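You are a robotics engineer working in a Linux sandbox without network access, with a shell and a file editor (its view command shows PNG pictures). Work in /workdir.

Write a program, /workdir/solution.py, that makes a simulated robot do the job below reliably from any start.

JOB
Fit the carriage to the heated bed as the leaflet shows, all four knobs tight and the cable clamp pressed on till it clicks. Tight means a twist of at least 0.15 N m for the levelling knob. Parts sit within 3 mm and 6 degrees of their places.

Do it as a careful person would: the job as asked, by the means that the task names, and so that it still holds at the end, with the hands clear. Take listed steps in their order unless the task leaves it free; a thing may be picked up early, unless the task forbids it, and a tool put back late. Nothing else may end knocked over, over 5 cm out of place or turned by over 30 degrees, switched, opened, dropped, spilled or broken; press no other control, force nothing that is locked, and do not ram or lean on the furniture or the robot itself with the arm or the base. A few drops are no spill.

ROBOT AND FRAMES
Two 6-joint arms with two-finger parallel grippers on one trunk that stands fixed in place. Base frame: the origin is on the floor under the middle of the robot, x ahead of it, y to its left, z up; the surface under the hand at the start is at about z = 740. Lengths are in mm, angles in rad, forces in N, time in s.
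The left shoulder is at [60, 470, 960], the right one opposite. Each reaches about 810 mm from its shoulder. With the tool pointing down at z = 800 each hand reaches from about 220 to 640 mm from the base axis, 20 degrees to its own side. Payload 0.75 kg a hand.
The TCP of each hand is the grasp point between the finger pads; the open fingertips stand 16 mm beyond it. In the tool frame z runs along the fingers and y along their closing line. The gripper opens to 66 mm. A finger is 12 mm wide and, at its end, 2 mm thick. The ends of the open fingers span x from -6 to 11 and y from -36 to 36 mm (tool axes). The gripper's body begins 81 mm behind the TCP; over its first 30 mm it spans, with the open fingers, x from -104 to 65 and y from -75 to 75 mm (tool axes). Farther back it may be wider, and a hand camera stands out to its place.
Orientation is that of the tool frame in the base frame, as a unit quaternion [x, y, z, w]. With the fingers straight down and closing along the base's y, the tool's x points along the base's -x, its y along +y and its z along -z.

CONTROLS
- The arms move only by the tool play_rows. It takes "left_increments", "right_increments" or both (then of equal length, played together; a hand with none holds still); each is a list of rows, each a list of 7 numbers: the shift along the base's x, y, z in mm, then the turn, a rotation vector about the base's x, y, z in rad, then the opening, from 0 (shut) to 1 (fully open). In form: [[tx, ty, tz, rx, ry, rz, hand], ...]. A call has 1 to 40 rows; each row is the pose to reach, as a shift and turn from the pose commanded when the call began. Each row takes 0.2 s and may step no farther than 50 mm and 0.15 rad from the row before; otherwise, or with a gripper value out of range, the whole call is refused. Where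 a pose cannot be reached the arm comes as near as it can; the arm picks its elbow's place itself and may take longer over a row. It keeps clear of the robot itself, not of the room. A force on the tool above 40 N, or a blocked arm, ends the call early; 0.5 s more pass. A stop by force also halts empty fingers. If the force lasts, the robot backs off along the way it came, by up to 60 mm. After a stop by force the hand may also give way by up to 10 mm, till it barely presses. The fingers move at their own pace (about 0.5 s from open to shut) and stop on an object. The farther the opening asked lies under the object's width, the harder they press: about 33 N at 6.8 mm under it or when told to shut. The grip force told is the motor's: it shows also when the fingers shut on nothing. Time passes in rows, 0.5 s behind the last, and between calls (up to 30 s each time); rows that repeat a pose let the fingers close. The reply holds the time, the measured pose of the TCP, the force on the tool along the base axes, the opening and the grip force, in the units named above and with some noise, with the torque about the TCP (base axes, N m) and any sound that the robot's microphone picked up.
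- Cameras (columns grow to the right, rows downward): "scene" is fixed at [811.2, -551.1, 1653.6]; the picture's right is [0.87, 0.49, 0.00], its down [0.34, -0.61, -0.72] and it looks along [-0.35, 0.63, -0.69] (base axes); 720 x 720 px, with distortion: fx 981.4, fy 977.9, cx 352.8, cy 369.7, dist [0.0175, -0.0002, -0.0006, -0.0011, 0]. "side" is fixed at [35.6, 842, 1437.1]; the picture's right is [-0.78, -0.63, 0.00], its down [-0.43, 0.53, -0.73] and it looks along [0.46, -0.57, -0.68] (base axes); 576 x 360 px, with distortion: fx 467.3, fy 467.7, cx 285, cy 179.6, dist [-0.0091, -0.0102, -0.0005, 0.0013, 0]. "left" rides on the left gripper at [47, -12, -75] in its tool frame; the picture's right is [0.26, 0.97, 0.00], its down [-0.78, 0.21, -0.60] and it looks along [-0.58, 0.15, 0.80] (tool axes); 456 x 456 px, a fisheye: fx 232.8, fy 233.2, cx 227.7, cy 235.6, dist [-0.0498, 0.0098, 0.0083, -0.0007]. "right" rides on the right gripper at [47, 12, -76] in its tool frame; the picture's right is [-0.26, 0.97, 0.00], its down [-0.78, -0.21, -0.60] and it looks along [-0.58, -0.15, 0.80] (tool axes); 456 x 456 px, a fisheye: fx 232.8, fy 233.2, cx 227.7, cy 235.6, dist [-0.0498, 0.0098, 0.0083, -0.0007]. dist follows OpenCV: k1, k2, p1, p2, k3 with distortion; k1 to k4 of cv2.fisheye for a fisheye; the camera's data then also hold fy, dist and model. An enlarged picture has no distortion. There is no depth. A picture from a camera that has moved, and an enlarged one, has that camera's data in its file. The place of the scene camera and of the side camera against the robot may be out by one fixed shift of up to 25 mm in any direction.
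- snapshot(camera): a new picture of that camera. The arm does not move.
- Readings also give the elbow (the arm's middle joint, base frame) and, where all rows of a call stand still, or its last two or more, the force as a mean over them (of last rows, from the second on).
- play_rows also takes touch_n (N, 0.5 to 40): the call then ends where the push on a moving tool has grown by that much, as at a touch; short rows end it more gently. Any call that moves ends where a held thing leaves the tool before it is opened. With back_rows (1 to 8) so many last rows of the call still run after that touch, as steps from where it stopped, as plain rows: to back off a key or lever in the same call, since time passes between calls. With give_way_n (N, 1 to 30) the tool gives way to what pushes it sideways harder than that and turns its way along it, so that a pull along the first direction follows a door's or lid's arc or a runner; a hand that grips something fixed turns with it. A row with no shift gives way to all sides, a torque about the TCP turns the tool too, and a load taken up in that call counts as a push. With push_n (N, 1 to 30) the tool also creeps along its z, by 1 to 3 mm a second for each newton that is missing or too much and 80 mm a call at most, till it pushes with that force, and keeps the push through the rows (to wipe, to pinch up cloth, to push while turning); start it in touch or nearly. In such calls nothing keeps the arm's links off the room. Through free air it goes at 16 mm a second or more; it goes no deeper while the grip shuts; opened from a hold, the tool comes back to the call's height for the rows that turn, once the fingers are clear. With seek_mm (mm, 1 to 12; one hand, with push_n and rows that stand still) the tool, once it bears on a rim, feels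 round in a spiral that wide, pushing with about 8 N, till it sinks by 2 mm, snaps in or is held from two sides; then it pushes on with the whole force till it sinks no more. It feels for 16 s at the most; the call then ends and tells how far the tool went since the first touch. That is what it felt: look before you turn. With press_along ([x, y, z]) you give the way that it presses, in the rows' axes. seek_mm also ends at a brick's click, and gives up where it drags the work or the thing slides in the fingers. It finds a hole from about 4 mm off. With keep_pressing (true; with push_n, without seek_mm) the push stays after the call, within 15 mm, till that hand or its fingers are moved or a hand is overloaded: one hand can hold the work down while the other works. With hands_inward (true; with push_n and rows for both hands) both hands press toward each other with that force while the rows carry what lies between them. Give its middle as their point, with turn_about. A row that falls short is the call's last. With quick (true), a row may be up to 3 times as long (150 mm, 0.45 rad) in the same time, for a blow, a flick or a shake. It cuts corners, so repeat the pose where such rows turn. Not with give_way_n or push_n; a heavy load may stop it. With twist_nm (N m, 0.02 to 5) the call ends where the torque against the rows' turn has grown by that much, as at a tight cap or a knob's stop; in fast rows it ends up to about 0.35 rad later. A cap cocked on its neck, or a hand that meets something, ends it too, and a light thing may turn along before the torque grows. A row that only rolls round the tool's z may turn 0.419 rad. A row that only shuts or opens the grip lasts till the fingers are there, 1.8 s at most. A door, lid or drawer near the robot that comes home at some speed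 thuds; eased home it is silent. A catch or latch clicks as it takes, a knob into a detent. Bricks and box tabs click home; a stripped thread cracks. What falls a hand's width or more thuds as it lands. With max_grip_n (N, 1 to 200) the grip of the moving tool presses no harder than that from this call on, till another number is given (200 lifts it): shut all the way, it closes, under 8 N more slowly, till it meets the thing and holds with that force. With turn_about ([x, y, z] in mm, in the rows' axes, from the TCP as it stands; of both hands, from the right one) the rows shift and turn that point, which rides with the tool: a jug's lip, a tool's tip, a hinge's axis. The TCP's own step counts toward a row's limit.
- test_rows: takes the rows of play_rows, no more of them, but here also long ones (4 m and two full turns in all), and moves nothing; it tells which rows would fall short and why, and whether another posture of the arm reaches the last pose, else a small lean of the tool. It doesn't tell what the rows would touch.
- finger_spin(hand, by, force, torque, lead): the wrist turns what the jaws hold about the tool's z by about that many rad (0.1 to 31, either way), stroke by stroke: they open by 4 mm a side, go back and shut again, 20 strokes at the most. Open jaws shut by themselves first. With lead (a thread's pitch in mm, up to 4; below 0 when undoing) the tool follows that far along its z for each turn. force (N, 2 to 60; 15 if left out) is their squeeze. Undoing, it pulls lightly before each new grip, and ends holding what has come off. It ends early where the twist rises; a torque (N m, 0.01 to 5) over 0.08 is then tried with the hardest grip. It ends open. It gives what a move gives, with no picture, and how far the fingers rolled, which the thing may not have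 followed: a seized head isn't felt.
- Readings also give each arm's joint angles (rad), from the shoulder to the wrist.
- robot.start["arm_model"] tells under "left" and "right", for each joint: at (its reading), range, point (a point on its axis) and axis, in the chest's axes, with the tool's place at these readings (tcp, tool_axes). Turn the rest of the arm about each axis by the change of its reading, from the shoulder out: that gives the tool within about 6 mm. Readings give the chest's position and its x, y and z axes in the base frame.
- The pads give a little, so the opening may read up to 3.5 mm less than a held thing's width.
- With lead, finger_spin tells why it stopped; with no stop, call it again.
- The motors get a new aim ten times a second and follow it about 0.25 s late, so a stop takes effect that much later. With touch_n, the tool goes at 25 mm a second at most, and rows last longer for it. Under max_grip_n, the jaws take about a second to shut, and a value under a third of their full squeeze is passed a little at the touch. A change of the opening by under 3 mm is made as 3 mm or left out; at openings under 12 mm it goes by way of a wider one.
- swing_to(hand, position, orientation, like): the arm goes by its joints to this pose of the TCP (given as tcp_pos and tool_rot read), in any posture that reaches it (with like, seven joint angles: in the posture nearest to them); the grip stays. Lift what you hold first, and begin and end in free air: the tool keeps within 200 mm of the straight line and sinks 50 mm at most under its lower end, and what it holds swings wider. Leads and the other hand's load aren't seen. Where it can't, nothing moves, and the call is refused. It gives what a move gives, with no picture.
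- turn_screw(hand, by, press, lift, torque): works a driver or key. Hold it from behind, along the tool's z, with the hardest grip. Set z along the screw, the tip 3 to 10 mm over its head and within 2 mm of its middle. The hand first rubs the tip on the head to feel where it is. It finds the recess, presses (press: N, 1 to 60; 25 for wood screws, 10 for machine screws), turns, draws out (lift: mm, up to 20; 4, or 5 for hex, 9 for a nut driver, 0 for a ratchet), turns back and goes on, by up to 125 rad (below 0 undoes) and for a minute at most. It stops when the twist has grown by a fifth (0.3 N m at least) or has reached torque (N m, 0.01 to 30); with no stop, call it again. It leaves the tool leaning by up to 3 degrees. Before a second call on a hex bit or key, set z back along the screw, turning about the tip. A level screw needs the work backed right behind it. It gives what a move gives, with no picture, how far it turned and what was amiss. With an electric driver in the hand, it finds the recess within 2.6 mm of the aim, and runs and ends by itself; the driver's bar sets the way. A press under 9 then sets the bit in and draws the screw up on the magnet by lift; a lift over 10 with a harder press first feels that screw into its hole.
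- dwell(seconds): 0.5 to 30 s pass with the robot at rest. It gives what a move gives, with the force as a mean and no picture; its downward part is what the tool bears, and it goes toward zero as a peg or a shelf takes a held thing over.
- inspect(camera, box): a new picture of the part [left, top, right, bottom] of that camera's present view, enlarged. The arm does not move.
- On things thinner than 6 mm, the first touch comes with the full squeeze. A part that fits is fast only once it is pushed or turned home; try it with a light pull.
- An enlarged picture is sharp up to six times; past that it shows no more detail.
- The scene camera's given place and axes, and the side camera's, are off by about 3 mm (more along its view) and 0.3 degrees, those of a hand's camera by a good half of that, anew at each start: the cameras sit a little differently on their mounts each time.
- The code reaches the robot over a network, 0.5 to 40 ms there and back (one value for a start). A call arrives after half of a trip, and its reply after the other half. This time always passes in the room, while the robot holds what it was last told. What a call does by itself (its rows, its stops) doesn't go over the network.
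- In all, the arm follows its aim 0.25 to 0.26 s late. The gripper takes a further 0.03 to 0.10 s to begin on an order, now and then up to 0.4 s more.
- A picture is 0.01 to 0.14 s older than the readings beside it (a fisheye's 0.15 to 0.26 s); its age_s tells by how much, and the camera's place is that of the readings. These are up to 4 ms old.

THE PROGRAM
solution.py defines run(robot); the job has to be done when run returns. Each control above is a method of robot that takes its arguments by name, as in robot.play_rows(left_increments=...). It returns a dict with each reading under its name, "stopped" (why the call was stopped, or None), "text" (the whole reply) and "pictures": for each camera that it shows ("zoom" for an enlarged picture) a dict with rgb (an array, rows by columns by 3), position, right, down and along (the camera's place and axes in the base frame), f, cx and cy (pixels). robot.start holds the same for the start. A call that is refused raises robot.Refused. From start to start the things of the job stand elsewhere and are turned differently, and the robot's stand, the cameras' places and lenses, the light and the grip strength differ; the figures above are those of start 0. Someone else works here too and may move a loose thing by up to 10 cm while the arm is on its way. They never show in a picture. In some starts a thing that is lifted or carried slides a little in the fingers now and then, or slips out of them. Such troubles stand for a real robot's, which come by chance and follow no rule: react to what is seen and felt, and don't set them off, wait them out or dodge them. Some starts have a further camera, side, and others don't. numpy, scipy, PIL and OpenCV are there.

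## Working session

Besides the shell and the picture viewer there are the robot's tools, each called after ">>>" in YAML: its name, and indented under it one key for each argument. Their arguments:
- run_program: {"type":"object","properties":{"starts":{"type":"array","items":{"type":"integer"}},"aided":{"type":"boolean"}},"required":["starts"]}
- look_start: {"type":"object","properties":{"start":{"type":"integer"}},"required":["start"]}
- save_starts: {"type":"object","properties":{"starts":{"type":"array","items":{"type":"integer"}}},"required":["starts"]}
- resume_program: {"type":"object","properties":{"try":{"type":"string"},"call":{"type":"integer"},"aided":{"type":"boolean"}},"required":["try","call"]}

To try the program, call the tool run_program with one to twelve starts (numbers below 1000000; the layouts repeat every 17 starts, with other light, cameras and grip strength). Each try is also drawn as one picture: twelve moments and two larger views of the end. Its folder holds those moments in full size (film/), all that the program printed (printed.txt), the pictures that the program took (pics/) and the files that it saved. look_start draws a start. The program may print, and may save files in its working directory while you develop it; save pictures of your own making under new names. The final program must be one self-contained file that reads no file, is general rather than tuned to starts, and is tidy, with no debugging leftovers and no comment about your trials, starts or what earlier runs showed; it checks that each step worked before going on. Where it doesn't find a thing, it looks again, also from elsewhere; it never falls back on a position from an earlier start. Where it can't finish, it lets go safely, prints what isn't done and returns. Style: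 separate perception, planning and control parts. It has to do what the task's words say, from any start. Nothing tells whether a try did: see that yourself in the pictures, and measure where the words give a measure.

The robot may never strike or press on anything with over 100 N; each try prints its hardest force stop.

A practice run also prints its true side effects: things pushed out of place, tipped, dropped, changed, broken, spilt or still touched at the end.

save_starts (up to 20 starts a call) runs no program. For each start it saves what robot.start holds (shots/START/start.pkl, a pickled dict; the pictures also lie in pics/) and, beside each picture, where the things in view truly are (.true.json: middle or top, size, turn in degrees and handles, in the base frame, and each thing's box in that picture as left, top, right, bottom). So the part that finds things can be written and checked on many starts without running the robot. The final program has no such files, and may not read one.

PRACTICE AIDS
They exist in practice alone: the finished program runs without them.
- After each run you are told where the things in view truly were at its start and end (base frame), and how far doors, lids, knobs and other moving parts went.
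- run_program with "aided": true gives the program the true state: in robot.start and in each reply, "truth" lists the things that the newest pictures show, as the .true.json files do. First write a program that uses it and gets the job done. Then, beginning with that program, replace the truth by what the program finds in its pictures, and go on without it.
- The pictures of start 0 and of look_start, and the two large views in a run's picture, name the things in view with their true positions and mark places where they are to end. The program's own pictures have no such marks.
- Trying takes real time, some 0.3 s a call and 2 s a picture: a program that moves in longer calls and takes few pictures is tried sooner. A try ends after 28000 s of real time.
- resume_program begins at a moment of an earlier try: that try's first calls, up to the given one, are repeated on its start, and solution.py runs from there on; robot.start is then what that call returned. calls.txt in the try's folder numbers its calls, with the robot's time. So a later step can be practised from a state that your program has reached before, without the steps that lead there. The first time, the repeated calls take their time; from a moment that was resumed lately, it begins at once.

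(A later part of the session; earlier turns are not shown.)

```bash
cd /workdir && cat src/10_geometry.py src/20_vision.py
```

```text
"""Fit the carriage to the heated bed, in the leaflet's order.

The left hand builds: cable clamp, four spacers, carriage, four knobs. What it
cannot take from straight above is first brought nearer, by either hand. Every
part is set down by sight: the hand's camera measures the bed and the held part
in the same picture. Lengths are in mm, angles in rad, poses are 4 x 4 matrices.
"""
import copy
from collections import namedtuple

import cv2
import numpy as np
from scipy.optimize import least_squares
from scipy.spatial import ConvexHull
from scipy.spatial.transform import Rotation

# =============================================================================
# Geometry
# =============================================================================

TABLE = 740.0
UP = np.array([0.0, 0.0, 1.0])
TOOL_DOWN = np.diag([-1.0, 1.0, -1.0])
FINGERTIP = 16.0
FULL_OPENING = 66.0
LEANING = 0.035

# The parts' own frames have their origin in the middle of the underside. On the
# bed, y points at the cable; the carriage goes on with its axes along the bed's.
BED_HALF, BED_TOP = 90.0, 3.0
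STUD_TIP, STUD_RADIUS = 36.0, 2.5
STUDS = [np.array([72.0 * x, 72.0 * y, 0.0]) for x, y in ((1, 1), (-1, -1), (-1, 1), (1, -1))]
PIN_TIP = 11.0
LABEL_SITE = np.array([0.0, -72.7, BED_TOP])
CLAMP_SITE = np.array([0.0, 78.0, BED_TOP])
CLAMP_SIZE = np.array([36.0, 16.0, 14.0])
SPACER_RADIUS, SPACER_HEIGHT = 8.0, 18.0
KNOB_RADIUS, KNOB_HUB, KNOB_HEIGHT = 18.5, 5.0, 14.0
PLATE = 4.0
HANDLE_SIZE = np.array([10.0, 26.0, 24.0])
BEARINGS = [(-31.0, 22.0), (-31.0, -22.0), (31.0, 0.0)]
BEARING_SIZE = np.array([20.0, 32.0, 25.0])
CARRIAGE_SEAT = BED_TOP + SPACER_HEIGHT
KNOB_SEAT = CARRIAGE_SEAT + PLATE


def rotation(vector):
    return cv2.Rodrigues(np.asarray(vector, float))[0]


def rotation_vector(matrix):
    return Rotation.from_matrix(matrix).as_rotvec()


def about_z(angle):
    return rotation(angle * UP)


def pose(position=(0, 0, 0), axes=np.eye(3)):
    result = np.eye(4)
    result[:3, :3], result[:3, 3] = axes, position
    return result


def inverse(frame):
    return pose(-frame[:3, :3].T @ frame[:3, 3], frame[:3, :3].T)


def apply(frame, points):
    return np.asarray(points, float) @ frame[:3, :3].T + frame[:3, 3]


def shifted(frame, shift):
    return pose(frame[:3, 3] + shift, frame[:3, :3])


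def difference(to, start):
    """Shift and rotation vector, in the parent's axes, from one pose to another."""
    return np.r_[to[:3, 3] - start[:3, 3], rotation_vector(to[:3, :3] @ start[:3, :3].T)]


def moved(frame, step):
    return pose(frame[:3, 3] + step[:3], rotation(step[3:]) @ frame[:3, :3])


def yaw_of(frame):
    return np.arctan2(frame[1, 0], frame[0, 0])


def lean_of(frame):
    return np.arccos(np.clip(frame[2, 2], -1, 1))


def standing(xy, yaw=0.0):
    return pose([xy[0], xy[1], TABLE], about_z(yaw))


def levelled(frame):
    return standing(frame[:2, 3], yaw_of(frame))


def hand(position, yaw=0.0, tilt=0.0):
    """A tool pose. At yaw 0 the camera is on the robot's side, and tilt swings the fingers away from it."""
    return pose(position, about_z(yaw) @ rotation([0, -tilt, 0]) @ TOOL_DOWN)


def wrapped(angle, period=2 * np.pi):
    return (angle + period / 2) % period - period / 2


def length(vector):
    return np.linalg.norm(vector, axis=-1)


def box(low, high):
    return np.array([[x, y, z] for x in (low[0], high[0]) for y in (low[1], high[1]) for z in (low[2], high[2])], float)


def block(size, low=0.0, xy=(0, 0)):
    return box([*(xy - size[:2] / 2), low], [*(xy + size[:2] / 2), size[2]])


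def drum(radius, low, high):
    angles = np.arange(12) * np.pi / 6
    return np.array([[radius * np.cos(angle), radius * np.sin(angle), z] for angle in angles for z in (low, high)])


def hull(points):
    """A convex body, as the planes (unit normal, offset) that bound it."""
    return np.unique(ConvexHull(points).equations.round(5), axis=0)


def carried(frame, bodies):
    back = inverse(frame)
    return [body @ back for body in bodies]


def gap(points, bodies):
    """How far, at least, all points stay from all bodies."""
    return min(((points @ body[:, :3].T + body[:, 3]).max(1).min() for body in bodies), default=np.inf)


def unhidden(points, eye, bodies, margin=1.0):
    """Which points are seen from `eye` past the bodies, grown by `margin`."""
    free = np.ones(len(points), bool)
    for body in bodies:
        here = body[:, :3] @ eye + body[:, 3] - margin
        rise = (points - eye) @ body[:, :3].T + 1e-9
        crossing = -here / rise
        free &= np.where(rise < 0, crossing, 0).max(1) >= np.where(rise > 0, np.minimum(crossing, 1), 1).min(1)
    return free


def finger_outlines(opening, levels):
    """Each finger's cross-sections at these levels of the tool frame, with a small margin."""
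    def size(tip, middle, root):
        return np.interp(levels, [-70, -30, FINGERTIP], [root, middle, tip])

    fronts, backs, insides, outsides = size(-7, -8, -10), size(12, 25, 26), size(0, 0, 0), size(4, 29, 36)
    return [np.vstack([np.c_[x, side * (opening / 2 + y), levels]
                       for x in (fronts, (fronts + backs) / 2, backs) for y in (insides, outsides)])
            for side in (1, -1)]


def finger_bodies(opening):
    return [hull(outline) for outline in finger_outlines(opening, np.array([FINGERTIP, -30, -70]))]


# The underside of the gripper's body and the corners of its camera, in the tool frame.
PALM = np.array([[x, y, -81] for x in np.linspace(-104, 65, 12) for y in np.linspace(-75, 75, 11)]
                + [[x, y, z] for x, z in ((66, -60), (78, -80)) for y in np.linspace(-40, 40, 9)], float)


def hand_points(opening):
    return np.vstack(finger_outlines(opening, np.arange(FINGERTIP, -70, -3.0)) + [PALM])


# =============================================================================
# Perception: pictures
# =============================================================================

def camera_pose(picture):
    axes = np.array([picture["right"], picture["down"], picture["along"]], float).T
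    return pose(picture["position"], Rotation.from_matrix(axes).as_matrix())


class View:
    """A picture, its lens, the camera's pose, and the bodies (camera frame) that block its sight."""

    def __init__(self, picture, where, blockers=()):
        self.pose = where
        self.rgb = cv2.GaussianBlur(np.asarray(picture["rgb"], np.float32), (0, 0), 0.6)
        self.size = np.array(self.rgb.shape[1::-1])
        self.focal = np.array([picture["f"], picture.get("fy", picture["f"])], float)
        self.centre = np.array([picture["cx"], picture["cy"]], float) - 0.5
        self.fisheye = picture.get("model") == "fisheye"
        self.dist = np.array(picture.get("dist", np.zeros(5)), float)
        self.blockers = list(blockers)

    def past(self, bodies):
        """The same view, knowing that these bodies block it too."""
        view = copy.copy(self)
        view.blockers = self.blockers + carried(inverse(self.pose), bodies)
        return view

    def _fisheye_gain(self, angle):
        return np.polyval(np.r_[self.dist[3::-1], 1.0], angle ** 2)

    def pixels(self, points):
        """Pixels of points given in the camera frame."""
        across, depth = points[..., :2], points[..., 2:]
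        if self.fisheye:
            radius = length(across)[..., None] + 1e-9
            angle = np.arctan2(radius, depth)
            flat = across / radius * angle * self._fisheye_gain(angle)
        else:
            flat = across / np.maximum(depth, 1e-3)
            square = (flat ** 2).sum(-1, keepdims=True)
            skew = self.dist[3:1:-1]
            flat = flat * (1 + square * (self.dist[0] + square * self.dist[1])
                           + 2 * (flat @ skew)[..., None]) + square * skew
        return flat * self.focal + self.centre

    def project(self, points):
        return self.pixels(apply(inverse(self.pose), points))

    def rays(self, pixels):
        """Unit directions of pixels, in the camera frame."""
        flat = (np.asarray(pixels, float) - self.centre) / self.focal
        if self.fisheye:
            angle = radius = length(flat)[..., None] + 1e-9
            for _ in range(6):
                angle = radius / self._fisheye_gain(angle)
            return np.concatenate([flat / radius * np.sin(angle), np.cos(angle)], -1)
        rays = np.concatenate([flat, np.ones_like(flat[..., :1])], -1)
        for _ in range(3):
            rays[..., :2] -= (self.pixels(rays) - pixels) / self.focal
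        return rays / length(rays)[..., None]

    def on_level(self, pixels, z):
        rays = self.rays(pixels) @ self.pose[:3, :3].T
        return self.pose[:3, 3] + rays * (z - self.pose[2, 3]) / np.minimum(rays[..., 2:], -1e-3)

    def shows(self, points):
        """Which points of the camera frame lie in the picture and are not blocked."""
        pixels = self.pixels(points)
        inside = (points[:, 2] > 5) & (pixels > 3).all(1) & (pixels < self.size - 4).all(1)
        inside &= points[:, 2] > 0.5 * length(points)
        return inside & unhidden(points, np.zeros(3), self.blockers)

    def sees(self, points):
        return self.shows(apply(inverse(self.pose), np.atleast_2d(points)))

    def colours(self, pixels):
        pixels = np.asarray(pixels, np.float32)
        return cv2.remap(self.rgb, pixels[..., 0], pixels[..., 1], cv2.INTER_LINEAR, borderMode=cv2.BORDER_REPLICATE)

    def from_above(self, middle, half, cell):
        """The level through `middle` as a map (columns along x, rows along y), and what of it is in sight."""
        axis = np.arange(-half, half + cell / 2, cell)
        x, y = np.meshgrid(axis, axis)
        points = np.dstack([x, y, np.zeros_like(x)]) + middle
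        return self.colours(self.project(points)), self.sees(points.reshape(-1, 3)).reshape(x.shape)


# =============================================================================
# Perception: the parts' edges, and poses fitted to them
# =============================================================================

# An edge's look: the mix of red, green and blue that rises across it, by how
# much at least, how sharply it is placed (mm), how far (mm) it can be sought
# before the next one like it would be met, and how far (pixels) glare spills over it.
Look = namedtuple("Look", "red green blue contrast blur reach spill", defaults=(99.0, 0.0))
BED_RIM = Look(-0.7, 0, 1, 10, 0.12)
LABEL = Look(0.5, 0.5, 0, 25, 0.08)
TRACE = Look(0.33, 0.33, 0.33, 2.5, 0.1, 2.0)
WARM = Look(0.7, 0, -0.7, 14, 0.08)
LIT_TOP = Look(0.5, 0.5, 0, 6, 0.1)
BORE = Look(0.5, 0.5, 0, 10, 0.1, 2.5)
BLUE = Look(-0.5, -0.5, 1, 7, 0.15)
BLUE_TOP = Look(0, 0.5, 0.5, 6, 0.3)
METAL = Look(1, 0, -0.2, 12, 0.1, spill=0.26)

POINT, TANGENT, SIDE, MIX = slice(0, 3), slice(3, 6), slice(6, 9), slice(9, 12)
CONTRAST, BLUR, REACH, SPILL = 12, 13, 14, 15


def line(start, end, side, look, step=2.0):
    """Samples of a straight edge; the look's mix is higher towards `side`."""
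    start, end = np.array(start, float), np.array(end, float)
    span = length(end - start)
    count = max(1, int(span / step))
    points = start + (end - start) * (np.arange(count)[:, None] + 0.5) / count
    return np.hstack([points, np.tile(np.r_[(end - start) / span, side, look], (count, 1))])


def arc(middle, radius, outward, look, count, towards=0.0, half=np.pi):
    """Samples of a level arc, `count` to the full circle; `radius` may be a function of the angle."""
    def at(angles):
        size = radius(angles) if callable(radius) else np.full(len(angles), radius)
        return np.c_[size * np.cos(angles), size * np.sin(angles), 0 * angles] + middle

    count = max(1, round(count * half / np.pi))
    angles = towards + half * ((np.arange(count) + 0.5) * 2 / count - 1)
    tangents = at(angles + 1e-3) - at(angles - 1e-3)
    tangents /= length(tangents)[:, None]
    return np.hstack([at(angles), tangents, outward * np.cross(tangents, UP), np.tile(look, (count, 1))])


def drum_edges(eye, radius, low, high, count):
    """A warm-coloured upright drum, as seen from `eye`."""
    bearing = np.arctan2(eye[1], eye[0])
    size = radius(np.linspace(0, 1, 30)).max() if callable(radius) else radius
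    front = np.arccos(min(1.0, size / max(length(eye[:2]), 1e-6)))
    edges = [arc(high * UP, radius, -1, WARM, count, bearing + np.pi, np.pi - front)]
    if front > 0.3:
        edges.append(arc(high * UP, radius, -1, LIT_TOP, count, bearing, front))
        edges.append(arc(low * UP, radius, -1, WARM, count, bearing, front))
        for angle in () if callable(radius) else (bearing - front, bearing + front):
            out = about_z(angle)[:, 0]
            edges.append(line(size * out + low * UP, size * out + high * UP, -out, WARM, 1.5))
    return edges


def spacer_edges(eye):
    bore = arc(SPACER_HEIGHT * UP, 2.8, 1, BORE, 16)
    return np.vstack(drum_edges(eye, SPACER_RADIUS, 0, SPACER_HEIGHT, 48) + [bore])


def squeezed(model, ratio):
    """The same model, narrowed along its y."""
    scale = np.array([1, ratio, 1])
    return lambda eye: model(eye / scale) * np.r_[np.tile(scale, 3), np.ones(len(Look._fields))]


def knob_rim(angles):
    return KNOB_RADIUS + 0.6 * np.cos(12 * angles)


def knob_edges(eye):
    bore = arc(KNOB_HEIGHT * UP, 2.8, 1, BORE, 20)
    return np.vstack(drum_edges(eye, knob_rim, KNOB_HUB, KNOB_HEIGHT, 144) + [bore])


def block_edges(eye, size, low, outline, top_look, inset):
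    """An upright block whose upper edges are rounded so that they seem `inset` further in."""
    edges = []
    for axis in (0, 1):
        for sign in (1, -1):
            out, along = sign * np.eye(3)[axis], np.eye(3)[1 - axis]
            face, half = out * size[axis] / 2, along * (size[1 - axis] / 2 - 1.5)
            shown = eye @ out > size[axis] / 2
            top = face + size[2] * UP - inset * (out + UP)
            edges.append(line(top - half, top + half, -out, top_look if shown else outline, 1.2))
            if not shown:
                continue
            if low is not None:
                edges.append(line(face - half + low * UP, face + half + low * UP, UP, outline, 1.2))
            for end in (along, -along):
                if eye @ end < size[1 - axis] / 2:
                    corner = face + end * size[1 - axis] / 2
                    edges.append(line(corner + (size[2] - 13) * UP, corner + (size[2] - 2) * UP, -end, outline, 1.2))
    return np.vstack(edges)


def clamp_edges(eye):
    edges = block_edges(eye, CLAMP_SIZE, 0.0, BLUE, BLUE_TOP, 0.18)
    tunnel = (np.abs(edges[:, 0]) < 7) & (edges[:, 2] < 0.5)
    return edges[~tunnel]


CARRIAGE_BLOCKS = [block(HANDLE_SIZE, PLATE)] + [block(BEARING_SIZE, PLATE, xy) for xy in BEARINGS]
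CARRIAGE_TOWERS = [hull(points) for points in CARRIAGE_BLOCKS]


def carriage_edges(eye):
    edges = []
    for quarter in range(4):
        turn = about_z(quarter * np.pi / 2)
        along, across = turn @ [0.7071, 0.7071, 0], turn @ [-0.7071, 0.7071, 0]
        hole = turn @ STUDS[0] + PLATE * UP
        edges.append(line(turn @ [44, -27, PLATE], turn @ [44, 27, PLATE], -turn[:, 0], METAL))
        edges += [line(hole + 11 * side - 48 * along, hole + 11 * side, -side, METAL) for side in (across, -across)]
        edges.append(arc(hole, 11.0, -1, METAL, 32, (quarter + 0.5) * np.pi / 2, np.pi / 2))
        edges.append(arc(hole, 3.0, 1, METAL._replace(reach=3.0), 12))
    edges = np.vstack(edges)
    return edges[unhidden(edges[:, POINT], eye, CARRIAGE_TOWERS)]


def printed_edges():
    """The label and the heater track on the bed."""
    edges = []
    for sign in (1, -1):
        x, y = 36.2 * sign, 9.1 * sign + LABEL_SITE[1]
        edges.append(line([x, -80, BED_TOP], [x, -65.4, BED_TOP], [-sign, 0, 0], LABEL, 1.5))
        edges.append(line([-34, y, BED_TOP], [34, y, BED_TOP], [0, -sign, 0], LABEL))
    for row in range(22):
        bend = (-1) ** row
        y = 57.39 - 5.513 * row - 0.08 * bend
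        edges += [line([-72, y + 1.41 * sign, BED_TOP], [72, y + 1.41 * sign, BED_TOP], [0, -sign, 0], TRACE, 9)
                  for sign in (1, -1)]
        if row < 21:
            edges.append(line([79.1 * bend, y, BED_TOP], [79.1 * bend, y - 5.5, BED_TOP], [-bend, 0, 0], TRACE, 2.5))
            edges.append(line([76.3 * bend, y - 1.5, BED_TOP], [76.3 * bend, y - 4, BED_TOP], [bend, 0, 0], TRACE))
    return np.vstack(edges)


PRINTED_EDGES = printed_edges()


def bed_edges(eye):
    """A side that faces the eye may mirror the table, so its edge shows anywhere between top and foot."""
    edges = [PRINTED_EDGES]
    for quarter in range(4):
        turn = about_z(quarter * np.pi / 2)
        slant = max(0.0, eye @ turn[:, 0] - BED_HALF) / eye[2]
        z = BED_TOP / 2 if slant else BED_TOP
        look = BED_RIM._replace(blur=BED_RIM.blur + 0.8 * slant)
        edges.append(line(turn @ [BED_HALF, -87, z], turn @ [BED_HALF, 87, z], turn[:, 0], look, 2.5))
    return np.vstack(edges)


Match = namedtuple("Match", "view points pixels normals sigmas scales found firm")
Fit = namedtuple("Fit", "pose share count spread")


def match_edges(view, edges, placed, reach):
    """Seek each edge sample across its own direction, up to `reach` mm from where `placed` puts it."""
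    edges = edges[view.shows(apply(placed, edges[:, POINT])) & (edges[:, REACH] >= reach)]
    if not len(edges):
        return None
    points = apply(placed, edges[:, POINT])
    pixels = view.pixels(points)
    tangents = view.pixels(points + 0.1 * edges[:, TANGENT] @ placed[:3, :3].T) - pixels
    tangents /= length(tangents)[:, None] + 1e-12
    normals = tangents[:, ::-1] * [-1, 1]
    scales = 10 * ((view.pixels(points + 0.1 * edges[:, SIDE] @ placed[:3, :3].T) - pixels) * normals).sum(1)
    normals, scales = normals * np.sign(scales)[:, None], np.abs(scales)

    limits = np.clip(reach * scales, 1.5, 60)[:, None]
    steps = int(np.ceil(2 * limits.max())) + 4
    offsets = 0.5 * np.arange(-steps, steps + 1)
    scan = pixels[:, None] + offsets[:, None] * normals[:, None]
    colours = sum(view.colours(scan + aside * tangents[:, None]) for aside in (-1.2, 0, 1.2)) / 3
    profile = (colours * edges[:, None, MIX]).sum(-1)
    rise = profile[:, 4:] - profile[:, :-4]
    before, here, after, offsets = rise[:, :-2], rise[:, 1:-1], rise[:, 2:], offsets[3:-3]
    peaks = (here > before) & (here >= after) & (np.abs(offsets) <= limits) & (here > edges[:, CONTRAST, None])
    best = np.where(peaks, here * (1 - 0.5 * np.abs(offsets) / limits), 0).argmax(1)
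    pick = np.arange(len(best)), best
    fine = 0.25 * (before[pick] - after[pick]) / np.minimum(before[pick] - 2 * here[pick] + after[pick], -1e-6)
    pixels = pixels + (offsets[best] + np.clip(fine, -0.5, 0.5) + edges[:, SPILL])[:, None] * normals
    keep = scales * np.minimum(edges[:, REACH], 10) > 1.8
    sigmas = np.hypot(0.15, edges[:, BLUR] * scales)
    return Match(view, edges[keep, POINT], pixels[keep], normals[keep], sigmas[keep], scales[keep],
                 peaks[pick][keep], edges[keep, REACH] > TRACE.reach)


def edge_errors(match, placed):
    """Errors of matched edges, and their slopes by shift and turn of the part, in units of their sigma."""
    arms = match.points @ placed[:3, :3].T
    points = arms + placed[:3, 3]
    pixels = match.view.pixels(points)
    slopes = np.stack([((match.view.pixels(points + 0.01 * axis) - pixels) * match.normals).sum(1) * 100
                       for axis in np.eye(3)], 1)
    errors = ((match.pixels - pixels) * match.normals).sum(1)
    return errors / match.sigmas, np.c_[slopes, np.cross(arms, slopes)] / match.sigmas[:, None]


def fit_pose(view, model, guess, reaches, shift=5.0, lean=0.01, spin=0.1, start=None):
    """Fit an edge model to a view.

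    `shift`, `lean` and `spin` say how far the part may be from `guess`. The fit
    tells the share of the unmistakable edges that agree, the number of all that
    agree, and the covariance of the pose (camera axes).
    """
    expected = inverse(view.pose) @ guess
    placed = expected if start is None else inverse(view.pose) @ start
    prior = np.zeros((6, 6))
    prior[:3, :3] = np.eye(3) / shift ** 2
    prior[3:, 3:] = expected[:3, :3] @ np.diag(np.array([lean, lean, spin]) ** -2.0) @ expected[:3, :3].T
    for reach in reaches:
        match = match_edges(view, model(inverse(placed)[:3, 3]), placed, reach)
        if match is None or match.found.sum() < 8:
            return Fit(guess, 0.0, 0.0, np.linalg.inv(prior))
        widths = reach * match.scales / match.sigmas
        for step in range(1, 6):
            errors, slopes = edge_errors(match, placed)
            weights = match.found / (1 + (errors / np.maximum(2.5, widths * 0.6 ** step)) ** 2) ** 2
            # Neighbouring samples err alike, so each counts for a quarter.
            information = slopes.T @ (slopes * weights[:, None]) / 4 + prior
            pull = slopes.T @ (weights * errors) / 4 + prior @ difference(expected, placed)
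            placed = moved(placed, np.linalg.solve(information, pull))
    agree = match.found & (np.abs(errors) < 3.5)
    share = (agree & match.firm).sum() / max(match.firm.sum(), 12)
    return Fit(view.pose @ placed, share, agree.sum(), np.linalg.inv(information))
```

```bash
cd /workdir && cat src/25_parts.py src/30_finding.py
```

```text
# =============================================================================
# The parts, the steps, and what is known about the table
# =============================================================================

class Kind:
    """A sort of part.

    `solids` bound it. `turns` are the yaws that leave it the same, `grips` the
    hand's yaws on it with the width there, `tips` the height of the fingertips
    above its underside, and `squeeze` the most it is gripped with (N).
    """

    def __init__(self, name, edges, solids, turns, grips, tips=4.0, squeeze=200):
        self.name, self.edges, self.turns, self.grips, self.tips, self.squeeze = name, edges, turns, grips, tips, squeeze
        self.points = np.vstack(solids)
        self.bodies = [hull(solid) for solid in solids]
        self.height = self.points[:, 2].max()
        self.radius = length(self.points[:, :2]).max()


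ALL_ROUND = np.arange(24) * np.pi / 12
CARRIAGE_ARMS = [box([-113, -11, 0], [113, 11, PLATE]) @ about_z(angle) for angle in (np.pi / 4, -np.pi / 4)]

CLAMP = Kind("cable clamp", clamp_edges, [block(CLAMP_SIZE)], (0, np.pi),
             [(quarter * np.pi / 2, CLAMP_SIZE[1 - quarter % 2]) for quarter in range(4)])
SPACER = Kind("spacer", spacer_edges, [drum(SPACER_RADIUS, 0, SPACER_HEIGHT)], ALL_ROUND,
              [(yaw, 2 * SPACER_RADIUS) for yaw in ALL_ROUND], squeeze=14)
CARRIAGE = Kind("carriage", carriage_edges, [box([-44, -44, 0], [44, 44, PLATE])] + CARRIAGE_ARMS + CARRIAGE_BLOCKS,
                (0,), [(yaw, HANDLE_SIZE[0]) for yaw in (np.pi / 2, -np.pi / 2)], tips=10.0)
KNOB = Kind("knob", knob_edges, [drum(KNOB_RADIUS + 0.6, KNOB_HUB, KNOB_HEIGHT), drum(6, 0, KNOB_HUB)], ALL_ROUND,
            [(yaw, 2 * KNOB_RADIUS) for yaw in ALL_ROUND])
SMALL_KINDS = (CLAMP, SPACER, KNOB)
FASTENERS = (CLAMP, KNOB)

BED_BODIES = [hull(box([-BED_HALF, -BED_HALF, 0], [BED_HALF, BED_HALF, BED_TOP]))]
BED_FITTINGS = [hull(box([-15, 52, 0], [15, 117, PIN_TIP + 1]))] + [hull(drum(3, 0, STUD_TIP) + stud) for stud in STUDS]

# A part's place on the bed, and the height of the pins or studs that it goes over.
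Step = namedtuple("Step", "kind seat tip")
STEPS = ([Step(CLAMP, tuple(CLAMP_SITE), PIN_TIP)]
         + [Step(SPACER, tuple(stud + BED_TOP * UP), STUD_TIP) for stud in STUDS]
         + [Step(CARRIAGE, (0, 0, CARRIAGE_SEAT), STUD_TIP)]
         + [Step(KNOB, tuple(stud + KNOB_SEAT * UP), STUD_TIP) for stud in STUDS])


class Part:
    def __init__(self, kind, where):
        self.kind, self.pose = kind, where

    @property
    def place(self):
        return self.pose[:3, 3]

    @property
    def points(self):
        return apply(self.pose, self.kind.points)

    @property
    def bodies(self):
        return carried(self.pose, self.kind.bodies)


class Bench:
    """The bed with the steps fitted to it, the loose parts, and the leaflet's body."""

    def __init__(self):
        self.bed = None
        self.fitted, self.loose, self.leaflet = [], [], []

    def seated(self, step):
        return Part(step.kind, self.bed @ pose(step.seat))

    def offset(self, part, step):
        """How far a part is from a step's seat, in the bed's axes."""
        return apply(inverse(self.bed), part.place) - step.seat

    def fittings(self, but=None):
        """The bodies on the bed, in its own frame."""
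        return BED_FITTINGS + [body for step in self.fitted if step is not but
                               for body in carried(pose(step.seat), step.kind.bodies)]

    def on_bed(self, but=None):
        return carried(self.bed, self.fittings(but))

    def bed_edges(self, eye):
        """The bed's edges that show past what is on it."""
        edges = bed_edges(eye)
        return edges[unhidden(edges[:, POINT], eye, self.fittings())]

    def bodies(self, but=None):
        """Everything that a hand must keep clear of, except one part or step."""
        loose = [body for part in self.loose if part is not but for body in part.bodies]
        return carried(self.bed, BED_BODIES) + self.on_bed(but) + loose + self.leaflet

    def spares(self, kind):
        return [part for part in self.loose if part.kind is kind]


# =============================================================================
# Perception: finding things
# =============================================================================

# The part of the table that belongs to this job; another kit lies to its right.
AREA_LOW, AREA_HIGH = np.array([230.0, -225.0]), np.array([800.0, 720.0])

Colours = namedtuple("Colours", "yellow red orange blue table white")
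Blob = namedtuple("Blob", "middle yaw long wide whole")


def colour_masks(rgb):
    logs = np.log(cv2.GaussianBlur(rgb, (0, 0), 0.8) + 8)
    red, blue = logs[..., 0] - logs[..., 1], logs[..., 2] - logs[..., 1]
    lit, cool = rgb.max(-1) > 35, blue - red
    table = lit & (cool > 0.2) & (red < 0)
    usual = min(np.median(cool[table]), 0.55) if table.any() else 0.45
    bright = np.median(logs[..., 1][table]) if table.any() else 4.8
    warm = lit & (red > 0.3)
    return Colours(yellow=lit & (blue < -0.55) & (red < 0.3),
                   red=warm & (blue > -0.4 * red), orange=warm & (blue <= -0.4 * red),
                   blue=table & (cool > usual + 0.27), table=table,
                   white=(np.abs(cool) < 0.2) & (logs[..., 1] > bright + 0.25))


def blobs(view, mask, z):
    """The patches of a mask, laid onto level `z`, that lie in the job's area."""
    count, labels = cv2.connectedComponents(mask.astype(np.uint8))
    found = []
    for label in np.nonzero(np.bincount(labels.ravel(), minlength=count) >= 14)[0][1:]:
        patch = labels == label
        outline = max(cv2.findContours(patch.astype(np.uint8), cv2.RETR_EXTERNAL, cv2.CHAIN_APPROX_NONE)[0], key=len)
        points = view.on_level(outline[:, 0].astype(float), z)
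        middle, sides, angle = cv2.minAreaRect(points[:, :2].astype(np.float32))
        if (middle > AREA_LOW).all() and (middle < AREA_HIGH).all():
            yaw = np.radians(angle) + (sides[1] > sides[0]) * np.pi / 2
            whole = view.sees(points + 0.15 * (points - [*middle, z])).all()
            found.append((Blob(np.array(middle), yaw, max(sides), min(sides), whole), patch))
    return found


def best_fit(fits):
    return max(fits, key=lambda fit: fit.count * fit.share, default=None)


def fit_bed(view, model, guess, doubt, lean):
    """The bed near `guess`. Its track repeats, so it only counts once the outline and label fit."""
    reaches = [reach for reach in (12, 8, 5, 3.5) if reach < 2 * doubt] + [2.5, 2.5, 1.5, 0.8]
    return fit_pose(view, model, guess, reaches, shift=doubt, lean=lean, spin=0.02 * doubt)


def find_bed(view, model, lean):
    """The bed, by its yellow label; `lean` is how far the camera may be tipped."""
    fits = []
    for label, _ in blobs(view, colour_masks(view.rgb).yellow, TABLE + BED_TOP):
        if 58 < label.long < 88 and 10 < label.wide < 28:
            for yaw in (label.yaw, label.yaw + np.pi):
                fit = fit_bed(view, model, standing(label.middle, yaw) @ pose([0, -LABEL_SITE[1], 0]), 10, lean)
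                fits.append(fit_bed(view, model, fit.pose, 5, lean))
    best = best_fit(fits)
    return best if best and best.share > 0.6 and best.count > 120 else None


def fit_known_bed(view, model, bed):
    """The bed, seen by a camera that may be tipped: yellow patches near the label's place suggest which way."""
    eye, label, guesses = view.pose[:3, 3], apply(bed, LABEL_SITE), [bed]
    for patch, _ in blobs(view, colour_masks(view.rgb).yellow, label[2]):
        if length(patch.middle - label[:2]) < 110:
            expected, seen = label - eye, np.r_[patch.middle, label[2]] - eye
            tip = rotation(np.cross(expected, seen) / length(expected) / length(seen))
            guesses.append(pose(eye, tip) @ shifted(bed, -eye))
    return best_fit([fit_bed(view, model, fit_bed(view, model, guess, 10, 0.05).pose, 3, 0.05) for guess in guesses])


def bearings_show(view, carriage):
    """How much darker the carriage is where its bearings should be than where none should."""
    spots = np.array([[-32, 23], [-32, -23], [-32, 30], [-32, -30], [32, 0]])
    here, there = (view.colours(view.project(apply(carriage, np.c_[sign * spots, np.full(5, 15.0)]))[None])
                   for sign in (1, -1))
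    return there.mean() - here.mean()


def find_carriage(view, colours, lifts, lean):
    """The carriage, by its yellow handle, about one of `lifts` mm over the table; `lean` is how far it may be tipped."""
    fits = []
    for lift in lifts:
        level = TABLE + lift + HANDLE_SIZE[2]
        for handle, _ in blobs(view, colours.yellow, level - 3):
            if 18 < handle.long < 48 and handle.wide > 7 and view.sees(np.r_[handle.middle, level])[0]:
                for turn in np.radians(np.arange(-45, 45, 10)):
                    guess = shifted(standing(handle.middle, handle.yaw + turn), lift * UP)
                    fits.append(fit_pose(view, carriage_edges, guess, [9, 6, 4, 2, 1], 6, lean, 0.2))
    best = best_fit(fits)
    if not good(best, 0.5, 100):
        return None
    choices = [best.pose @ pose(axes=about_z(quarter * np.pi / 2)) for quarter in range(4)]
    facing = max(choices, key=lambda choice: bearings_show(view, choice))
    return fit_pose(view, carriage_edges, facing, [4, 2, 1], 3, lean)


def good(fit, share=0.55, count=25):
    return fit is not None and fit.share >= share and fit.count >= count


def fit_standing(view, kind, guess, doubt):
    """A part that stands about `doubt` mm from `guess`, whichever way its lobes or sides are turned."""
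    turns = {KNOB: np.arange(4) * np.pi / 24, CLAMP: (0, 0.3, -0.3)}.get(kind, (0,))
    reaches = [reach for reach in (8, 5) if reach < 1.5 * doubt] + [3, 2, 1, 0.6]
    fits, lean = [], 0.1 if lean_of(guess) > LEANING else 0.004
    for start in [guess] + [shifted(guess, doubt * about_z(angle)[:, 0]) for angle in ALL_ROUND[::4]]:
        fits += [fit_pose(view, kind.edges, start @ pose(axes=about_z(turn)), reaches, doubt, lean, 0.15)
                 for turn in turns]
        if good(best_fit(fits), 0.75):
            break
    return best_fit(fits)


def fit_held(view, kind, guess):
    """A part in the fingers, where it may have slid or tipped. They squeeze a spacer a little."""
    model, spin = (squeezed(kind.edges, 0.96), 0.001) if kind is SPACER else (kind.edges, 0.1)
    fit = fit_pose(view, model, guess, [5, 3, 2, 1, 0.6], 3, 0.008 if kind is CARRIAGE else 0.03, spin)
    if good(fit, 0.7):
        return fit
    level = [about_z(angle)[:, 0] for angle in ALL_ROUND[::6]]
    slips = ([pose(-drop * UP, rotation(0.25 * axis)) for drop in (0, 5) for axis in level + [UP]]
             + [pose(5 * axis) for axis in level])
    other = best_fit([fit_pose(view, model, guess @ slip, [5, 3, 2, 1, 0.6], 5, 0.15, spin) for slip in slips])
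    return other if other.share > fit.share + 0.15 and other.count > fit.count else fit


def coloured(colours, kind):
    return {CLAMP: colours.blue, SPACER: colours.orange, KNOB: colours.red}[kind]


def sighted_parts(view, colours):
    """Rough poses of the small parts whose colour and size show in a view."""
    parts = []
    for kind in SMALL_KINDS:
        level = TABLE + 0.6 * kind.height
        for blob, _ in blobs(view, coloured(colours, kind), level):
            near = length(np.r_[blob.middle, level] - view.pose[:3, 3]) < 480
            sized = blob.wide > 9 and 1.2 * kind.radius < blob.long < 2 * kind.radius + 35
            if near and sized and view.sees(np.r_[blob.middle, level])[0]:
                parts.append(Part(kind, standing(blob.middle, blob.yaw)))
    return parts


def shows_gone(view, colours, part):
    """Whether the view has a clear sight of a small part's place, and its colour is not there."""
    outline = view.project(part.points)
    if length(part.place - view.pose[:3, 3]) > 400 or not view.sees(part.points).all():
        return False
    inside = cv2.fillConvexPoly(np.zeros(view.size[::-1], np.uint8), cv2.convexHull(outline.astype(np.int32)), 1) > 0
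    return coloured(colours, part.kind)[inside].mean() < 0.1


LEAFLET_SLOPE, LEAFLET_HEIGHT, LEAFLET_DEPTH, LEAFLET_WIDTH = 1.96, 265.0, 200.0, 420.0


def find_leaflet(views):
    """The leaflet's body, by its foot: the straight border between the table and the white card behind it."""
    points = []
    for view in views:
        rgb, seen = view.from_above([700, 200, TABLE], 400, 2.0)
        colours = colour_masks(rgb)
        table, white = colours.table & seen, colours.white & seen
        rows, columns = np.nonzero(table[:, :-7] & table[:, 2:-5] & white[:, 5:-2] & ~table[:, 7:] & ~white[:, 3:-4])
        points.append(np.c_[300 + 2.0 * (columns + 4), -200 + 2.0 * rows])
    points = np.vstack(points)
    points = points[(points[:, 0] > 540) & (points[:, 0] < AREA_HIGH[0])]
    best = points[:0]
    for yaw in np.radians(np.arange(-30, 31)):
        depths = points @ about_z(yaw)[:2, 0]
        for depth in np.unique(np.round(depths / 2) * 2):
            near = np.abs(depths - depth) < 3.5
            best = points[near] if near.sum() > len(best) else best
    if len(best) < 40 or np.ptp(best[:, 1]) < 100:
        return []
    slope, offset = np.polyfit(best[:, 1], best[:, 0], 1)
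    low, high = np.percentile(best[:, 1], [1, 99])
    middle = (low + high) / 2
    half = max(LEAFLET_WIDTH - (high - low) / 2, LEAFLET_WIDTH / 2 + 5)
    section = (0, 0), (LEAFLET_HEIGHT / LEAFLET_SLOPE, LEAFLET_HEIGHT), (LEAFLET_DEPTH, 0)
    wedge = hull([[x, y, z] for x, z in section for y in (-half, half)])
    return carried(standing([offset + slope * middle, middle], -np.arctan(slope)), [wedge])
```

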